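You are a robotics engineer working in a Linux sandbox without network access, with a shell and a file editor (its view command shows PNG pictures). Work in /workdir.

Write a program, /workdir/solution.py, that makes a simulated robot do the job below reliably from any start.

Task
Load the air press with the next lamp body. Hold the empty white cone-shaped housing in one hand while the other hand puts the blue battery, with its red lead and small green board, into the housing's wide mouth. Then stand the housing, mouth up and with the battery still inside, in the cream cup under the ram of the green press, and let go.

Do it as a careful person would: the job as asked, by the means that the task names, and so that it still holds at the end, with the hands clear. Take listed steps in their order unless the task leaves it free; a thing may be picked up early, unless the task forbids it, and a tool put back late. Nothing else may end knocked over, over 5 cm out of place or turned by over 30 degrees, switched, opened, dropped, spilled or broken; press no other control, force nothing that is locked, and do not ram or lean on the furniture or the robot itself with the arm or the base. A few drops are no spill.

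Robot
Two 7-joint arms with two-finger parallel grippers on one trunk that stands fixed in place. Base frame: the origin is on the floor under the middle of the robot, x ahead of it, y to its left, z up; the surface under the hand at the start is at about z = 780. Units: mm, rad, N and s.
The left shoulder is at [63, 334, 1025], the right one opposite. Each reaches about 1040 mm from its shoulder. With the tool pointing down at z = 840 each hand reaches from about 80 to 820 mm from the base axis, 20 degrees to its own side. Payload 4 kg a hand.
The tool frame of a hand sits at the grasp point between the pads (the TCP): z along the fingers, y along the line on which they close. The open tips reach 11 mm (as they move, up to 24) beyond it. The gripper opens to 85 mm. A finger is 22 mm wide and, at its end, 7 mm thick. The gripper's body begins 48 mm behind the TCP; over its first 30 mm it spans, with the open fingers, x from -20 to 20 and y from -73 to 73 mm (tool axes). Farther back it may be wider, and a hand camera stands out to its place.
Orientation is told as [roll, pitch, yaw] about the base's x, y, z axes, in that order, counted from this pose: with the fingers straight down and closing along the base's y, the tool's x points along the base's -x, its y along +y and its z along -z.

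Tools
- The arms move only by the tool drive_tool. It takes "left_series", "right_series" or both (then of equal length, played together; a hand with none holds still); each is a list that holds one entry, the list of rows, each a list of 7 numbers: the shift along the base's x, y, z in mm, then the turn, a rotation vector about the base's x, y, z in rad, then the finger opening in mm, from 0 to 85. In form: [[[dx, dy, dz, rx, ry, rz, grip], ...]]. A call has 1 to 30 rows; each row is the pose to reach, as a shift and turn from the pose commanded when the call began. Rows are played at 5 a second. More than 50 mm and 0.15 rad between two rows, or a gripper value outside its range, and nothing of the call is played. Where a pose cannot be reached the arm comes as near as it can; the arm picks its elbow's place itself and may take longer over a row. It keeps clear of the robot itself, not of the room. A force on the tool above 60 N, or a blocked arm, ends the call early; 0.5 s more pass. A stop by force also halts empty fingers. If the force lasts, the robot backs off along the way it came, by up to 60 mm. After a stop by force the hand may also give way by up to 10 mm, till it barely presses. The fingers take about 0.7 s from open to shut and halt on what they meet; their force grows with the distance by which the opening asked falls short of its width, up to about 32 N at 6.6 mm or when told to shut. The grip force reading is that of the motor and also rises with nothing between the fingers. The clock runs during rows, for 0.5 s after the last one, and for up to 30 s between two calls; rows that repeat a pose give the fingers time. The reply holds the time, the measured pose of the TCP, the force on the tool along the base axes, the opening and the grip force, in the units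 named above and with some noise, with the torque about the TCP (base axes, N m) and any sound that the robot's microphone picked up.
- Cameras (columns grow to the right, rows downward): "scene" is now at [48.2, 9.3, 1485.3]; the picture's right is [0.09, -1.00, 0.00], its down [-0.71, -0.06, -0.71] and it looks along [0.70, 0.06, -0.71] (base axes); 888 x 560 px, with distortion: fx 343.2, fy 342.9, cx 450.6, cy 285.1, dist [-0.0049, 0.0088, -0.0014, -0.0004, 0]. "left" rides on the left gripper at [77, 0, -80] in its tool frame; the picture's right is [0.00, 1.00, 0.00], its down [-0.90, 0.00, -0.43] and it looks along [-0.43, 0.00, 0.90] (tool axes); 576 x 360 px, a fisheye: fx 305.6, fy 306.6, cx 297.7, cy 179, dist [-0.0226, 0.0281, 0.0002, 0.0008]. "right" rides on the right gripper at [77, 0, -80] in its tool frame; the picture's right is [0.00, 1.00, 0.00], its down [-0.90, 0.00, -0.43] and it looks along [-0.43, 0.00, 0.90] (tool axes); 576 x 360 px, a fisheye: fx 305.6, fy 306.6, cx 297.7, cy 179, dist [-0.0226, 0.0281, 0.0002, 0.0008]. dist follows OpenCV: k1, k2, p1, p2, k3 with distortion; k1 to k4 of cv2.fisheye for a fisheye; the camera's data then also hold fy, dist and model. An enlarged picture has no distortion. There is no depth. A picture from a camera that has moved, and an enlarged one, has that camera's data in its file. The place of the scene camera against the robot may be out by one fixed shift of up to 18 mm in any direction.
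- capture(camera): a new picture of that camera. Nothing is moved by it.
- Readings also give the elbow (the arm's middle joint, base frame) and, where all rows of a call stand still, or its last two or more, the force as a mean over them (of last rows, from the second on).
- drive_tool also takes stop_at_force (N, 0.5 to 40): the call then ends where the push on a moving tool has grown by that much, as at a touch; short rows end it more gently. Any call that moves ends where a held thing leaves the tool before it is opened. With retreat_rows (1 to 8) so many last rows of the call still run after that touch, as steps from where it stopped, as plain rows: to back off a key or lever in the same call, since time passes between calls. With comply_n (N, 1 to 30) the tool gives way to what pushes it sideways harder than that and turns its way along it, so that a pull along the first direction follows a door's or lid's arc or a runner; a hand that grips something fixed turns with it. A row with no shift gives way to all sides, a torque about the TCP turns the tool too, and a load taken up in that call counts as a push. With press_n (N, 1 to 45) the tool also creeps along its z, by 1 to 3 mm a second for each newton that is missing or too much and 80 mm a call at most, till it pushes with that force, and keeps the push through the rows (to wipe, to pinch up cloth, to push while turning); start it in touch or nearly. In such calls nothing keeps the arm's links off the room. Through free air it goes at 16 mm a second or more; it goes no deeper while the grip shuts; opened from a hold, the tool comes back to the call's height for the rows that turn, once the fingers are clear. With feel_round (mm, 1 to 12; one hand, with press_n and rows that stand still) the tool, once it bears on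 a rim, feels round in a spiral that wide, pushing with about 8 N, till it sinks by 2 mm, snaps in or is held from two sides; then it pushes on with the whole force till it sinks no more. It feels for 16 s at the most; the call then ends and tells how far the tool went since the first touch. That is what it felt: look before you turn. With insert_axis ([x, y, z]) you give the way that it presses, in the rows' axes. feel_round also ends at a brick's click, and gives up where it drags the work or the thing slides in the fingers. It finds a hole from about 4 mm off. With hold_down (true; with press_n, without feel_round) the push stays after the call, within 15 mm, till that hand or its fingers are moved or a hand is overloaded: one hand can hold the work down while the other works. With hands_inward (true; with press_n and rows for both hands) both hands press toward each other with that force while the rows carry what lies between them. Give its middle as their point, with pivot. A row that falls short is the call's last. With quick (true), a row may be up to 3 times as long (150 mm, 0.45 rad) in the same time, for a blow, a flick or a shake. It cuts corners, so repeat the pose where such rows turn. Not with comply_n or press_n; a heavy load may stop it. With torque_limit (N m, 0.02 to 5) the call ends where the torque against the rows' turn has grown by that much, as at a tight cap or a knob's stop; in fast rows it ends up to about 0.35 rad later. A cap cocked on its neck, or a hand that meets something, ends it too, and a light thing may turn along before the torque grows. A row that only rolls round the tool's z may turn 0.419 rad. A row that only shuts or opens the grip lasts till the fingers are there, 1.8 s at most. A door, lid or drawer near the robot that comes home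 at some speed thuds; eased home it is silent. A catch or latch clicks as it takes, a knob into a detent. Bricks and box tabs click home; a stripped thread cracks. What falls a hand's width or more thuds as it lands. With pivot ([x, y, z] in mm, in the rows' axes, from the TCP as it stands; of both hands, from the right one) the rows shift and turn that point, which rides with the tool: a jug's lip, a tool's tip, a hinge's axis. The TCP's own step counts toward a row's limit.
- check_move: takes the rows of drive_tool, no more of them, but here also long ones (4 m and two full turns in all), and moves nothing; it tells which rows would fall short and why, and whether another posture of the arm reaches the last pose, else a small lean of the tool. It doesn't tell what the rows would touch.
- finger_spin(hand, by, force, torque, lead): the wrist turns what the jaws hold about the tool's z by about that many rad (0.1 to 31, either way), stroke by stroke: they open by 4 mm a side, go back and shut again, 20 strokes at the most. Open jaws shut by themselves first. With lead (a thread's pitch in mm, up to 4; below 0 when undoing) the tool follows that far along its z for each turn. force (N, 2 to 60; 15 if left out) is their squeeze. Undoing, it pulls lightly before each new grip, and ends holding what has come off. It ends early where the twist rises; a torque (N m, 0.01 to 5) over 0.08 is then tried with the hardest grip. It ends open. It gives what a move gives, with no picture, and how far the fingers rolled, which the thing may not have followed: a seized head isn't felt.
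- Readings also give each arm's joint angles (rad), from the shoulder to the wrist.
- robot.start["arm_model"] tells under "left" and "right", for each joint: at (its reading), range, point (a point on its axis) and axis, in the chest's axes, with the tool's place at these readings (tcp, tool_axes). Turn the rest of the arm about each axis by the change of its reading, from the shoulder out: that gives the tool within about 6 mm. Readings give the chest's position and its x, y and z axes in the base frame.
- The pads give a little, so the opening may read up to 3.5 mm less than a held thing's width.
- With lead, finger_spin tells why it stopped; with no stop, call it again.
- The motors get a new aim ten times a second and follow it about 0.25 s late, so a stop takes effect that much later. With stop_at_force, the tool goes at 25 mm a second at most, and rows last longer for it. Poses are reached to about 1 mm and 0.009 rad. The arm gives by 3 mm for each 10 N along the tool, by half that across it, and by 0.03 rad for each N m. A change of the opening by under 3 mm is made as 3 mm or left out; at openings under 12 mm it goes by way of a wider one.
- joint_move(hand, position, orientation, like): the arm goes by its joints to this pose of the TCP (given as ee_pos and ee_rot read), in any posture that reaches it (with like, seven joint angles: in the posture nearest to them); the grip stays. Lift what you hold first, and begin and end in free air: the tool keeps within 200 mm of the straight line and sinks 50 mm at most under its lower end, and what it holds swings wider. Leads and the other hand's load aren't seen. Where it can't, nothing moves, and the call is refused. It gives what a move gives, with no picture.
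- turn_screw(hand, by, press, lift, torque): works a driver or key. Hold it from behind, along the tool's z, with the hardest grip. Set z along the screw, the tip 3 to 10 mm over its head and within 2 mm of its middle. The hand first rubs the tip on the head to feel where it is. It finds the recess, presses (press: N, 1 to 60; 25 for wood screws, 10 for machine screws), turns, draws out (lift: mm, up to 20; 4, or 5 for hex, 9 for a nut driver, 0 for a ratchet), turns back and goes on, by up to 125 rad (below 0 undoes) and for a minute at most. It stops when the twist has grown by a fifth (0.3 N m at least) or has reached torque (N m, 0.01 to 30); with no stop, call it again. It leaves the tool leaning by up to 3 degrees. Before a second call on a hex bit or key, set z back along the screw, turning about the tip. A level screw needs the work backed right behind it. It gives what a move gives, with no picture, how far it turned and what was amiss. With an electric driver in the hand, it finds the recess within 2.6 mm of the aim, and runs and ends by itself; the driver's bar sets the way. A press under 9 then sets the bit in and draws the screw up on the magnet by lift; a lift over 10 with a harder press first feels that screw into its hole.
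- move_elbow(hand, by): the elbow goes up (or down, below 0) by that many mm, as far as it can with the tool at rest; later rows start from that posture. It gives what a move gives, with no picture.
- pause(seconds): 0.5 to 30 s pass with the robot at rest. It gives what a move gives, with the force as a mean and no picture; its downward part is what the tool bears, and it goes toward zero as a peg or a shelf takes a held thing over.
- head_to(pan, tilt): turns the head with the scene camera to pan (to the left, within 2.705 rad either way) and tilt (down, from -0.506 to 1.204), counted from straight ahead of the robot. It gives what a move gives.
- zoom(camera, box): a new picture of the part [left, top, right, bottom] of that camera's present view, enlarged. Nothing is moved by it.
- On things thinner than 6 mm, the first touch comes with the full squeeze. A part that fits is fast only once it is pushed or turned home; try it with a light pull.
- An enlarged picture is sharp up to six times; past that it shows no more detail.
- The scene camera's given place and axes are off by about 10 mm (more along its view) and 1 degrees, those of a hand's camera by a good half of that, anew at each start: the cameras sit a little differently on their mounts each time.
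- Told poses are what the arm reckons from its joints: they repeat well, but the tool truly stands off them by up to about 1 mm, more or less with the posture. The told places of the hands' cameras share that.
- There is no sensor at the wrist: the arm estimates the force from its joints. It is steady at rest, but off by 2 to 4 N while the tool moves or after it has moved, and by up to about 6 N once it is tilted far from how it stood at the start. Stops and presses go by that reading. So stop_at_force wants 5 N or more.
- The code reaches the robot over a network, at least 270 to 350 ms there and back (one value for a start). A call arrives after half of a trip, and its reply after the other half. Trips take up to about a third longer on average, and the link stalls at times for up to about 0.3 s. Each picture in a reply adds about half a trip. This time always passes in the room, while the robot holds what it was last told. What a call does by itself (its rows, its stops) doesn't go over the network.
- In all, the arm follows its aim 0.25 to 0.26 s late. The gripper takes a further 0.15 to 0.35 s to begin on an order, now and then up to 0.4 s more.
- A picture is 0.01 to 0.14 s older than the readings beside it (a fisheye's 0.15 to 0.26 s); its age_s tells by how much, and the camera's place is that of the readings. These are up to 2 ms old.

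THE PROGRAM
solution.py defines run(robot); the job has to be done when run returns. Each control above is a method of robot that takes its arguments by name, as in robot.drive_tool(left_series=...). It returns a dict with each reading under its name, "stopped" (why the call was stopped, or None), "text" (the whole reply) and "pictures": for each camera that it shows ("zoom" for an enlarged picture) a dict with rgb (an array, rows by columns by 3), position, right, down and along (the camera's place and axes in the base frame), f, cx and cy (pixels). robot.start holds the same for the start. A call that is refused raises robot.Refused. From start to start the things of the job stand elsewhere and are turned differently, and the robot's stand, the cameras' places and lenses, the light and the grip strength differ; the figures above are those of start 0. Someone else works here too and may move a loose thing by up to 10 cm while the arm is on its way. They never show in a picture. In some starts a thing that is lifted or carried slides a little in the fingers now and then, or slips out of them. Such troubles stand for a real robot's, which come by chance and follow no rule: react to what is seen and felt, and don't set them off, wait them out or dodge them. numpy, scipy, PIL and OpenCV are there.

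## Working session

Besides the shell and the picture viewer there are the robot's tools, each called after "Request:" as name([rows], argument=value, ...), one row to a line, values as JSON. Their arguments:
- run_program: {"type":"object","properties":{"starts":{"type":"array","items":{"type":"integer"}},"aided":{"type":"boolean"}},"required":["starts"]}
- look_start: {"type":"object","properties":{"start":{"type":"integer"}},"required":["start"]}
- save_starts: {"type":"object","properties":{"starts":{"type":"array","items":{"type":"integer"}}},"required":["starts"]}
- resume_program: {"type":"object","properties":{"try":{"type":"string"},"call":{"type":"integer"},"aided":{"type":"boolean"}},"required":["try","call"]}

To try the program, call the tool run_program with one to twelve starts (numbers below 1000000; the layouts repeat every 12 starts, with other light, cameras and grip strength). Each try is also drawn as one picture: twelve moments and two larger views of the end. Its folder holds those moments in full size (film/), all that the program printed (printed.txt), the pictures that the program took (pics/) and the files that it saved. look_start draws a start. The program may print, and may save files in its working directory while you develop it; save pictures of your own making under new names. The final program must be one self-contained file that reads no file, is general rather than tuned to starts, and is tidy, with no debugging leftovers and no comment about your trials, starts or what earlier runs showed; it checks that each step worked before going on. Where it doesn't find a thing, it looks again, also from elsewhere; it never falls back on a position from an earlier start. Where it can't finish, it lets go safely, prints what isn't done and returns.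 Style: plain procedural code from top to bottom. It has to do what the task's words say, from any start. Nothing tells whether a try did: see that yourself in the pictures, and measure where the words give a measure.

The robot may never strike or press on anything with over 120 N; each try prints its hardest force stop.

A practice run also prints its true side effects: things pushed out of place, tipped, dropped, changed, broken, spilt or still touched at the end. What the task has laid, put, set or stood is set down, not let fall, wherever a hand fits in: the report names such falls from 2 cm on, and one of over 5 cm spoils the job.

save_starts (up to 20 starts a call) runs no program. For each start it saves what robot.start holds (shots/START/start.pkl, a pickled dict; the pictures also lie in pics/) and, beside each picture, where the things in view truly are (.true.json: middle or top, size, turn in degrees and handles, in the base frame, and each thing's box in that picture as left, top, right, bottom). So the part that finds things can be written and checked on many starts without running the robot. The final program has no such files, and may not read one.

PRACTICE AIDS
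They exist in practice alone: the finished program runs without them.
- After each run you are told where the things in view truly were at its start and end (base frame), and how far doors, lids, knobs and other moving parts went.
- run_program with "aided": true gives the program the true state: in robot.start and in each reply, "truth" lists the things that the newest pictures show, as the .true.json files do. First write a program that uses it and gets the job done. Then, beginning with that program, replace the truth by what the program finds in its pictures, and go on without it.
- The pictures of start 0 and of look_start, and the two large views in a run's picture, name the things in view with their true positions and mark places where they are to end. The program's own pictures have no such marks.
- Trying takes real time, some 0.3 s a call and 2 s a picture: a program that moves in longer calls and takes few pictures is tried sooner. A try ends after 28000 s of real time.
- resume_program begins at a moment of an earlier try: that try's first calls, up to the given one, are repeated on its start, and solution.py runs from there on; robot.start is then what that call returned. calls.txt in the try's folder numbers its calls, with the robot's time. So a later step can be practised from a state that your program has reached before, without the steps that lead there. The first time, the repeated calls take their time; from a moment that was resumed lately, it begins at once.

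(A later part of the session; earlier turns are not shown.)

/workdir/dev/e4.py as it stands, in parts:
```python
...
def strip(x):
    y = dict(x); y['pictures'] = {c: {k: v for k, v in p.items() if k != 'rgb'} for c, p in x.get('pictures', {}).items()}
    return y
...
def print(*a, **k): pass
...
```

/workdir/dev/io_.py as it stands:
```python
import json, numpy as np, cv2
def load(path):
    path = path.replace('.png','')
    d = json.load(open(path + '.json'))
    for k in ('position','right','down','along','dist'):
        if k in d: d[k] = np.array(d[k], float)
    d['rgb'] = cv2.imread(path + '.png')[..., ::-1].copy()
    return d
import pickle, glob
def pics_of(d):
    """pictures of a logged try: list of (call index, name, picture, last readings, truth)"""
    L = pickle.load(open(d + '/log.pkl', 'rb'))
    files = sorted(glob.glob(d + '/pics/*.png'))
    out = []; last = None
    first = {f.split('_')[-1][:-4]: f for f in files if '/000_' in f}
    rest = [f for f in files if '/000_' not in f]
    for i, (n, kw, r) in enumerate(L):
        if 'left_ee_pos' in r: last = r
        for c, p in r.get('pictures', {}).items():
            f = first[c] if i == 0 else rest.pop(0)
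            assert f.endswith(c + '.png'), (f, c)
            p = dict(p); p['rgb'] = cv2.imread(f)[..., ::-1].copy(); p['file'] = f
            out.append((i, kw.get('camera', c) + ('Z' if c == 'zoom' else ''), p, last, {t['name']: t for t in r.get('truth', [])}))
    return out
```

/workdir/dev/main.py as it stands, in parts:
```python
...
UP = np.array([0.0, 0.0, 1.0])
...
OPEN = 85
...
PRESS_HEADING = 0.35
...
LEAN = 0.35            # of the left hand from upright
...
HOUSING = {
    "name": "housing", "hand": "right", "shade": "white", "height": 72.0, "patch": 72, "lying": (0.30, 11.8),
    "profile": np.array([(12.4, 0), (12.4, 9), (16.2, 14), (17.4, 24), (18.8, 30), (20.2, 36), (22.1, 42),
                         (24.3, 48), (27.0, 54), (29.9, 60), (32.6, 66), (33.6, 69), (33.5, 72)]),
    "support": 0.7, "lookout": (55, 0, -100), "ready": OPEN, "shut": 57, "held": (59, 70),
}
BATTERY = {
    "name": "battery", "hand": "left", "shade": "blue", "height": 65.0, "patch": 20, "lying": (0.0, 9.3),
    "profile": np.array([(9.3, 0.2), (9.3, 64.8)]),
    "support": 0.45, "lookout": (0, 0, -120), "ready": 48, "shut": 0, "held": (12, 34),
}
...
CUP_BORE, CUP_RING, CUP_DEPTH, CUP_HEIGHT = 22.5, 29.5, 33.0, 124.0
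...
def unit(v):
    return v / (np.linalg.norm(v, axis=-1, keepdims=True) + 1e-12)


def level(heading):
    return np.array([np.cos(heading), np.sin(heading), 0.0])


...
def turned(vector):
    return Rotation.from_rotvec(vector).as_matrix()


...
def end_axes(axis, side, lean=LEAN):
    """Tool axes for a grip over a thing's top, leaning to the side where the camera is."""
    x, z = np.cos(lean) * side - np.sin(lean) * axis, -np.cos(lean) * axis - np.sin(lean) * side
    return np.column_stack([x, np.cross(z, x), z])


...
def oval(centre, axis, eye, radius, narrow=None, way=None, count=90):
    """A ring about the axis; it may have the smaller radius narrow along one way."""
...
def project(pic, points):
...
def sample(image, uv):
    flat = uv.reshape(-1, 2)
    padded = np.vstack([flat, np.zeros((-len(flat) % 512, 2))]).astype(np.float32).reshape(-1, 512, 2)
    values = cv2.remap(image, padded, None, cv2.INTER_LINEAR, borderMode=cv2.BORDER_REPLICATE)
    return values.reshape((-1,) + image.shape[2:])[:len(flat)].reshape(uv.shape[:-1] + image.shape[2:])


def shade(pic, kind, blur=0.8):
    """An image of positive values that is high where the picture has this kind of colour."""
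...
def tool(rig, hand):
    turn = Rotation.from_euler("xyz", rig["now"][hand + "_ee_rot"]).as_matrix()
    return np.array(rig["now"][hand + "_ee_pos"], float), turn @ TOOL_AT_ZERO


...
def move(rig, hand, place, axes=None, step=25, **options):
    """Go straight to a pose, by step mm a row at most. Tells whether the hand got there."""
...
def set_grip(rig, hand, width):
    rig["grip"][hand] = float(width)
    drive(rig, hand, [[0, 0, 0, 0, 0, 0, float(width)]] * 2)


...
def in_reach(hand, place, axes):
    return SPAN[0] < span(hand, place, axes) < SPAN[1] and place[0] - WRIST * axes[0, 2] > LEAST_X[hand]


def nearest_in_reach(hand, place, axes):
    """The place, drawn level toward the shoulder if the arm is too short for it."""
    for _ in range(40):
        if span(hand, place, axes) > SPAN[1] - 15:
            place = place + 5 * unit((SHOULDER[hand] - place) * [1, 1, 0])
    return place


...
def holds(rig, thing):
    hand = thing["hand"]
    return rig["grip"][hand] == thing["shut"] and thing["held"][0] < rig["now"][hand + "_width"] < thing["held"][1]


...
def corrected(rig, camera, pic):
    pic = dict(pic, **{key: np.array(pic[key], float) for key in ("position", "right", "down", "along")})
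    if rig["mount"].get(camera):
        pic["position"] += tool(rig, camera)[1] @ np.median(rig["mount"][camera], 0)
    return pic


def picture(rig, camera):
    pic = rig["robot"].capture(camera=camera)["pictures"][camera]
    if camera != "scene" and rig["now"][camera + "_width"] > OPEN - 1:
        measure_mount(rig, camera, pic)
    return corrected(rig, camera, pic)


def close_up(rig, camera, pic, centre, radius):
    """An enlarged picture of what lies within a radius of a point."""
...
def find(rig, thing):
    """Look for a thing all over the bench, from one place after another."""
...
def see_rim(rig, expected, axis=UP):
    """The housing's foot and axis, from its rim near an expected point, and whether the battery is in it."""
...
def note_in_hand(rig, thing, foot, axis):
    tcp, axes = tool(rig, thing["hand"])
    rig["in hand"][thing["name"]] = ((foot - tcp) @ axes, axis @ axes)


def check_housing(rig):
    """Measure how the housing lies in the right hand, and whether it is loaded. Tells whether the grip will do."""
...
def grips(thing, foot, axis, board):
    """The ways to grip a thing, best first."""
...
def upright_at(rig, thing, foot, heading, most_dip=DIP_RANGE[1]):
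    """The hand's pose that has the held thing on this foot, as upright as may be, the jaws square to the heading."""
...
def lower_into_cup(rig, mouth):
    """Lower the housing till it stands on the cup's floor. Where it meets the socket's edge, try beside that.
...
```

View /workdir/dev/o.png

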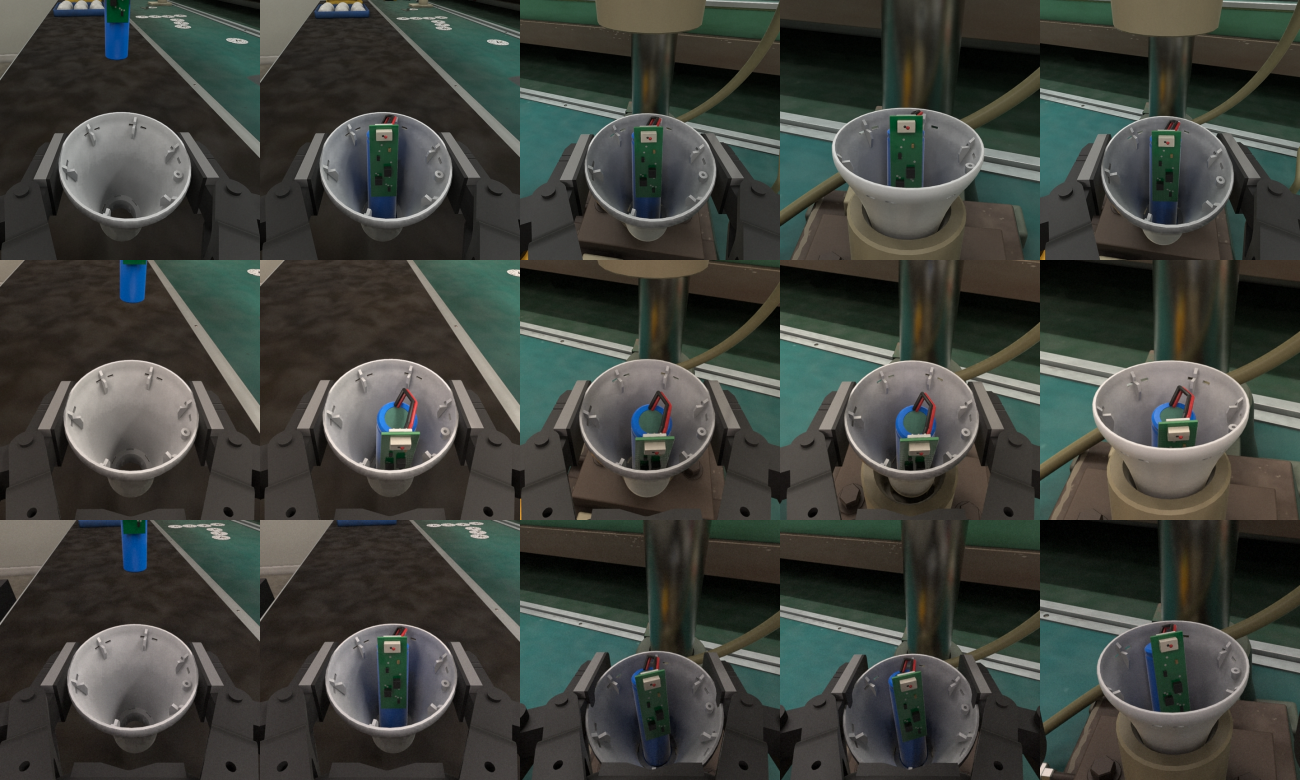

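```bash
cd /workdir && cat > dev/t10.py <<'E'
import sys,re,glob; sys.path.insert(0,'dev')
import numpy as np, cv2, main as M
from io_ import pics_of
for run in sorted(glob.glob('runs/009*')):
    txt=open(run+'/log.txt').read()
    P={i:p for i,c,p,l,t in pics_of(run) if c=='rightZ'}
    out=[]
    for c,f,a,ld in re.findall(r'see_rim#(\d+) .* -> \(\[(.*?)\], \[(.*?)\], (\w+)\)',txt):
        pic=M.corrected({'mount':{}},'x',P[int(c)]); f=np.array(f.split(),float); a=np.array(a.split(),float)
        ins=np.vstack([M.oval(f+72*a,a,pic['position'],r)[0] for r in range(3,26,2)])
        rgb=M.sample(cv2.GaussianBlur(pic['rgb'].astype(np.float32),(0,0),1.5),M.project(pic,ins))
        s=(rgb[:,1:].max(1)-rgb[:,0])/(rgb[:,1:].max(1)+10)
        out.append('%s%.2f/%.2f'%(ld[0],np.mean(s>0.35),np.percentile(s,95)))
    print(run[-2:],' '.join(out[:12]))
E
python dev/t10.py; grep -v "fit#" runs/009_start28/log.txt | cut -c1-230 | sed 's/ q-\?[0-9].* |/ |/' | sed -n '60,105p'
```

```text
20 F0.00/0.11
23 F0.00/0.04 F0.00/0.04 T0.14/0.78 T0.13/0.75 T0.13/0.78 T0.14/0.79 T0.15/0.64
24 F0.00/0.01 F0.00/0.01 T0.35/0.51 T0.32/0.53 T0.31/0.52 F0.38/0.56 F0.29/0.52 T0.32/0.50 F0.28/0.52 T0.31/0.50 F0.28/0.52 T0.32/0.49
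25 F0.00/-0.04 F0.00/-0.04 T0.10/0.66 T0.08/0.66 T0.08/0.63 T0.06/0.40
26 F0.00/0.05
27 F0.00/0.12
28 F0.00/-0.03 F0.00/-0.03 T0.32/0.52 F0.18/0.47 T0.28/0.49 T0.09/0.41 T0.11/0.40 T0.11/0.43 T0.35/0.50
29 F0.00/0.04
30 F0.00/0.06 F0.00/0.06 T0.03/0.31 T0.03/0.31 T0.03/0.28 T0.02/0.17
31 F0.00/0.02 F0.00/0.02 T0.10/0.69 T0.12/0.74 T0.12/0.73 T0.12/0.52
stand_in_cup#82 ([775.8 -345.6 906.0]) -> False
  #83 133s drive right [448.2, 0.6, 979.9] w61.6 g14.8 F[-0.2, 3.5, -1.3] | f[447.0, -8.0, 951.0] t3 b[446.0, 0.0, 953.0] t13
  #84 135s drive right [449.6, 0.5, 874.0] w61.6 g14.5 F[0.0, 1.5, -0.1] | f[448.0, -14.0, 845.0] t1 b[447.0, -5.0, 847.0] t16
see_rim#86 ([450.8 -0.1 881.9], [-0.002 0.004 1.000]) -> ([446.9 -11.1 808.4], [-0.003 -0.034 0.999], True)
  #87 138s drive right [516.9, -115.0, 985.5] w61.6 g14.9 F[-0.8, 4.4, -1.8] | f[515.0, -129.0, 957.0] t1 b[514.0, -121.0, 958.0] t16
  #88 142s drive right [676.2, -382.4, 985.1] w61.6 g15.2 F[-0.6, 3.2, -3.1] | f[662.0, -388.0, 957.0] t1 b[669.0, -383.0, 958.0] t17
  #89 144s drive right [743.2, -358.8, 984.6] w61.6 g14.5 F[-1.5, 1.3, -2.0] | f[729.0, -364.0, 957.0] t1 b[736.0, -359.0, 958.0] t18
see_rim#91 ([729.6 -362.5 991.5], [0.002 0.004 1.000]) -> ([730.1 -364.7 919.4], [-0.002 0.000 1.000], True)
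  #92 147s drive right [789.5, -339.9, 985.3] w61.6 g14.9 F[-0.3, 3.0, -1.9] | f[775.0, -345.0, 957.0] t1 b[782.0, -340.0, 958.0] t18
  #93 149s drive right [788.9, -339.3, 955.6] w61.6 g15.0 F[-0.8, 4.1, -2.2] | f[775.0, -345.0, 928.0] t2 b[782.0, -340.0, 929.0] t18
see_rim#95 ([775.7 -345.1 962.5], [0.006 -0.002 1.000]) -> ([775.7 -345.4 891.6], [0.010 0.002 1.000], True)
  #96 152s drive right [787.8, -339.7, 952.4] w61.6 g14.6 F[-1.1, 4.2, -2.1] | f[774.0, -345.0, 924.0] t1 b[781.0, -340.0, 925.0] t18
  #97 156s drive right [789.3, -339.0, 943.6] w61.6 g14.7 F[-1.2, 3.8, -0.1] q-0.3 0.9 -0.1 1.8 0.7 -0.9 -0.3 STOP stopped in row 15 (right hand): the force on the tool changed by as much as was asked; the commanded pose now lies 
  #98 157s drive right [789.2, -339.8, 954.9] w61.6 g15.2 F[-1.6, 3.3, -2.8] | f[775.0, -345.0, 927.0] t2 b[782.0, -340.0, 928.0] t18
see_rim#100 ([776.6 -345.9 962.7], [-0.006 -0.005 1.000]) -> ([775.2 -345.5 890.5], [0.018 0.003 1.000], True)
  #101 160s drive right [790.2, -339.1, 952.5] w61.6 g14.6 F[-1.3, 4.1, -0.2] | f[776.0, -345.0, 924.0] t1 b[783.0, -340.0, 925.0] t18
  #102 164s drive right [790.6, -339.6, 935.8] w61.6 g15.6 F[-3.2, 1.9, -0.2] | f[776.0, -345.0, 908.0] t2 b[783.0, -340.0, 909.0] t19
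lower_into_cup#102 ([775.8 -345.6 906.0]) -> True
  #103 166s drive right [791.1, -339.4, 936.2] w85.1 g0.1 F[-3.3, 3.0, 0.1] | f[776.0, -345.0, 908.0] t2 b[782.0, -340.0, 908.0] t18
  #104 168s drive right [724.7, -363.2, 951.2] w85.1 g0.1 F[-0.2, 4.5, -2.7] | f[775.0, -346.0, 907.0] t1 b[782.0, -341.0, 908.0] t17
see_rim#106 ([775.8 -345.6 948.0]) -> ([776.0 -346.2 871.9], [0.001 0.002 1.000], True)
  #107 172s drive right [649.2, -393.4, 985.6] w85.1 g0.1 F[-0.3, 3.0, -2.5] | f[775.0, -346.0, 907.0] t1 b[782.0, -341.0, 908.0] t17
stand_in_cup#107 ([775.8 -345.6 906.0]) -> True
```

```bash
cd /workdir && grep -v "fit#" runs/009_start28/log.txt | cut -c1-230 | sed 's/ q-\?[0-9].* |/ |/' | sed -n '50,60p'; cat > dev/slide.py <<'E'
"""in-hand pose changes from truth"""
import pickle,glob,sys,numpy as np
from scipy.spatial.transform import Rotation as R
for d in sorted(glob.glob(sys.argv[1])):
    L=pickle.load(open(d+'/log.pkl','rb')); out=[]
    for h,name,lo,hi in (('right','fitted housing',55,70),('left','battery',10,21.5)):
        last=None
        for i,(n,kw,r) in enumerate(L):
            T={t['name']:t for t in r.get('truth',[])}
            if h+'_width' in r and name in T:
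                if not(lo<r[h+'_width']<hi and r[h+'_grasp_force']>3): last=None; continue
                A=R.from_euler('xyz',r[h+'_ee_rot']).as_matrix()@np.diag([-1,1,-1])
                v=(np.array(T[name]['centre'])-r[h+'_ee_pos'])@A
                if last is None: last=v
                elif np.linalg.norm(v-last)>3: out.append('%s#%d %s w%.1f'%(h[0],i,(v-last).round(0),r[h+'_width'])); last=v
    print(d[5:],'; '.join(out)[:400])
E
python dev/slide.py 'runs/00[6789]*'
```

```text
  #72 113s drive left [451.4, 10.9, 966.8] w22.8 g0.0 F[-0.6, 1.1, 2.3] | f[450.0, -1.0, 846.0] t1 b[451.0, 7.0, 848.0] t17
  #73 116s drive left [467.7, 151.6, 987.4] w22.8 g0.1 F[-0.5, -0.1, 3.3] | f[450.0, -1.0, 846.0] t1 b[451.0, 7.0, 848.0] t17
see_rim#75 ([450.1 -0.8 881.7], [0.002 -0.001 1.000]) -> ([449.6 -0.5 810.0], [0.001 -0.001 1.000], True)
load_battery#75 () -> True
  #76 119s drive left [451.0, 299.8, 1059.9] w22.8 g0.0 F[-0.1, -0.3, 1.2] | f[450.0, -1.0, 846.0] t1 b[451.0, 7.0, 847.0] t17
  #77 121s drive right [513.7, -117.7, 983.1] w63.1 g20.2 F[-0.2, 3.6, -0.8] | f[514.0, -117.0, 955.0] t1 b[515.0, -109.0, 957.0] t17
  #78 124s drive right [661.8, -388.1, 983.5] w63.1 g19.3 F[-0.2, 4.5, -2.0] | f[662.0, -389.0, 955.0] t1 b[670.0, -385.0, 957.0] t16
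  #79 126s drive right [728.6, -363.3, 983.2] w63.1 g19.7 F[-1.3, 2.2, -2.7] | f[728.0, -364.0, 955.0] t0 b[736.0, -360.0, 957.0] t16
see_rim#81 ([729.8 -362.2 991.9], [0.005 -0.001 1.000]) -> ([729.7 -364.2 919.1], [-0.018 -0.008 1.000], False)
  #82 129s drive right [661.8, -388.0, 983.2] w62.7 g18.6 F[1.1, 3.6, -2.5] | f[661.0, -388.0, 955.0] t1 b[669.0, -384.0, 957.0] t15
stand_in_cup#82 ([775.8 -345.6 906.0]) -> False
006_start1 
006_start10 
006_start11 
006_start12 
006_start2 
006_start3 
006_start4 
006_start5 
006_start6 
006_start7 
006_start8 
006_start9 
007_start1 
007_start11 
007_start3 
007_start4 
007_start7 
007_start8 
008_start20 
008_start21 
008_start23 
009_start20 
009_start23 
009_start24 
009_start25 
009_start26 
009_start27 
009_start28 r#83 [-3. -0. -8.] w61.6; r#84 [-1.  0. -6.] w61.6
009_start29 
009_start30 
009_start31 
```

```bash
cd /workdir && cat > dev/t10.py <<'E'
import sys,re,glob; sys.path.insert(0,'dev')
import numpy as np, cv2, main as M
from io_ import pics_of
ims=[]
for run in sorted(glob.glob('runs/00[89]*')):
    txt=open(run+'/log.txt').read()
    P={i:p for i,c,p,l,t in pics_of(run) if c=='rightZ'}
    out=[]
    for c,f,a,ld in re.findall(r'see_rim#(\d+) .* -> \(\[(.*?)\], \[(.*?)\], (\w+)\)',txt):
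        pic=M.corrected({'mount':{}},'x',P[int(c)]); f=np.array(f.split(),float); a=np.array(a.split(),float)
        ins=np.vstack([M.oval(f+72*a,a,pic['position'],r,count=3*r)[0] for r in range(3,29,2)])
        rgb=np.log(M.sample(M.shade(pic,'any',1.5),M.project(pic,ins)))
        tint=rgb-rgb.mean(1,keepdims=True)
        s=np.linalg.norm(tint-np.median(tint,0),axis=1)
        out.append('%s%.2f/%.2f'%(ld[0],np.mean(s>0.15),np.percentile(s,95)))
        if run.endswith('30'): ims.append(cv2.resize(pic['rgb'],(200,200),interpolation=cv2.INTER_AREA))
    print(run[-2:],' '.join(out[:10]))
cv2.imwrite('dev/o.png',np.hstack(ims)[...,::-1])
E
python dev/t10.py
```

```text
20 
21 F0.00/0.02 F0.00/0.02 T0.10/0.43 T0.11/0.38 T0.12/0.30 T0.13/0.37
23 F0.00/0.01 F0.00/0.01 T0.16/0.64 T0.20/0.73
20 F0.00/0.02
23 F0.00/0.01 F0.00/0.01 T0.17/0.61 T0.14/0.52 T0.15/0.56 T0.15/0.51 T0.18/0.48
24 F0.00/0.01 F0.00/0.01 T0.34/0.44 T0.28/0.46 T0.27/0.43 F0.29/0.49 F0.27/0.44 T0.32/0.41 F0.27/0.45 T0.33/0.41
25 F0.00/0.01 F0.00/0.01 T0.12/0.47 T0.11/0.45 T0.12/0.43 T0.14/0.38
26 F0.00/0.12
27 F0.00/0.01
28 F0.00/0.02 F0.00/0.02 T0.34/0.43 F0.27/0.39 T0.28/0.41 T0.24/0.33 T0.25/0.32 T0.26/0.32 T0.29/0.44
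29 F0.00/0.02
30 F0.00/0.10 F0.00/0.10 T0.11/0.34 T0.18/0.43 T0.18/0.49 T0.18/0.31
31 F0.00/0.01 F0.00/0.01 T0.16/0.50 T0.16/0.59 T0.16/0.57 T0.19/0.42
```

```bash
cd /workdir && cat > dev/ed.py <<'E'
class Ed:
    def __init__(s,p='/workdir/dev/main.py'): s.p=p; s.s=open(p).read()
    def rep(s,a,b,n=1):
        assert s.s.count(a)==n,(a,s.s.count(a)); s.s=s.s.replace(a,b)
    def func(s,name,new):
        i=s.s.index('def %s('%name); j=s.s.find('\n\n\n',i)
        if j<0: j=len(s.s)-1
        s.s=s.s[:i]+new.strip('\n')+s.s[j:]
    def save(s): open(s.p,'w').write(s.s)
E
PYTHONPATH=dev python - <<'E'
from ed import Ed
e=Ed()
e.rep('''(([standing], 1e-4, 0.1), (lying, 0.1, 0.0))''','''(([standing], 1e-4, 0.2), (lying, 0.1, 0.0))''')
e.rep('''    inside = np.vstack([oval(centre, axis, pic["position"], radius)[0] for radius in range(4, 32, 3)])
    blue = np.mean(sample(shade(pic, "blue"), project(pic, inside)) > 1.15)
    return centre - HOUSING["height"] * axis, axis, blue > 0.01
''','''    inside = np.vstack([oval(centre, axis, pic["position"], radius, count=3 * radius)[0] for radius in range(3, 29, 2)])
    colours = np.log(sample(shade(pic, "any", 2.5), project(pic, inside)))
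    tints = colours - colours.mean(1, keepdims=True)
    coloured = np.mean(np.linalg.norm(tints - np.median(tints, 0), axis=1) > 0.17)
    return centre - HOUSING["height"] * axis, axis, coloured > 0.035
''')
e.rep('''    tcp, axes = tool(rig, "left")
    pics = [close_up(rig, camera, picture(rig, camera), foot + 25 * axis, 60)''','''    gripped = foot + 58 * axis
    tcp, axes = tool(rig, "left")
    pics = [close_up(rig, camera, picture(rig, camera), foot + 25 * axis, 60)''')
e.rep('''        note_in_hand(rig, BATTERY, foot, axis)
''','''        note_in_hand(rig, BATTERY, foot, unit(gripped - foot))
''')
e.rep('''    edge = np.cross(UP, board)
    ways = [(side, np.zeros(3)) for side in sorted((board, -board), key=lambda side: -side[1])]
    ways += [(side, 3 * board) for side in sorted((edge, -edge), key=lambda side: side[0])]
    return [(foot + 70 * UP + 3 * side + offset, end_axes(UP, side)) for side, offset in ways]
''','''    # The fingers go by the board's edges if they can, else over its face.
    sides = [(turned(turn * UP) @ side, 0) for side in sorted((board, -board), key=lambda side: -side[1])
             for turn in (0, 0.15, -0.15, 0.3, -0.3)]
    sides += [(np.cross(UP, side), 3) for side in (board, -board)]
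    return [(foot + 70 * UP + 3 * side + offset * board, end_axes(UP, side, lean))
            for lean in (LEAN, 0.55, 0.75) for side, offset in sides]
''')
e.func('choose_grip','''
def choose_grip(thing, seen, like=None):
    """The best grip within reach, if there is one with tool axes like the given ones."""
    hand, ways, within = thing["hand"], grips(thing, *seen), []
    for place, axes in ways:
        lookout = nearest_in_reach(hand, place + axes @ thing["lookout"], axes)
        if all(in_reach(hand, stage, axes) for stage in (place, place - 55 * axes[:, 2], lookout)):
            within.append((place, axes))
    return ([way for way in within if like is not None and alike(way[1], like)] or within or ways)[0]
''')
e.rep('''def side_axes(''','''def alike(axes, others):
    return np.trace(axes.T @ others) > 2.8


def side_axes(''')
e.rep('''    hand = thing["hand"]
    for stage, tolerance in (("lookout", 45), ("close", 12), ("round", 6)):
        place, axes = choose_grip(thing, seen)
''','''    hand, axes = thing["hand"], None
    for stage, tolerance in (("lookout", 45), ("close", 12), ("round", 6)):
        place, axes = choose_grip(thing, seen, axes)
''')
e.rep('''np.trace(choose_grip(thing, seen)[1].T @ axes) > 2.8):''','''alike(choose_grip(thing, seen, axes)[1], axes)):''')
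e.func('stand_in_cup','''
def let_go_in_cup(rig, seat):
    """Open the right hand, draw it back and look into the cup. Gives what see_rim gives."""
    set_grip(rig, "right", OPEN)
    for back in (70, 25):
        move(rig, "right", tool(rig, "right")[0] - back * level(PRESS_HEADING) + 15 * UP, step=15)
        seen = see_rim(rig, seat + (HOUSING["height"] + 3) * UP)
        if seen:
            return seen
    return None


def stand_in_cup(rig, mouth):
    """Stand the loaded housing in the cup and let go. Tells whether it then stands there with the battery."""
    forward, done = level(PRESS_HEADING), False
    over, seat = mouth + 14 * UP, mouth - CUP_DEPTH * UP
    place, axes = upright_at(rig, HOUSING, over - 130 * forward, PRESS_HEADING)
    move(rig, "right", np.r_[tool(rig, "right")[0][:2] + 0.3 * (place - tool(rig, "right")[0])[:2], place[2]])
    if holds(rig, HOUSING):
        move(rig, "right", place, axes)
    for _ in range(3):
        if holds(rig, HOUSING):
            move(rig, "right", *upright_at(rig, HOUSING, over - 50 * forward, PRESS_HEADING), step=15)
        if not (check_housing(rig) and rig["loaded"]):
            break
        move(rig, "right", *upright_at(rig, HOUSING, over, PRESS_HEADING), step=10)
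        if lower_into_cup(rig, mouth) or not holds(rig, HOUSING):
            seen = let_go_in_cup(rig, seat)
            done = bool(seen and seen[0][2] < seat[2] + 4 and seen[1][2] > 0.995 and seen[2])
            if done or not seen:
                break
            move(rig, "right", seen[0] + 63 * seen[1], side_axes(UP, forward), step=10, stop_at_force=10)
            set_grip(rig, "right", HOUSING["shut"])
            note_in_hand(rig, HOUSING, *seen[:2])
        move(rig, "right", np.r_[tool(rig, "right")[0][:2], place[2]], step=10)
    move(rig, "right", place, axes)
    return done
''')
e.save()
E
cat dev/main.py dev/logw.py > solution.py; python -m pyflakes dev/main.py 2>&1 | head
```

```text
python3.13: No module named pyflakes
```

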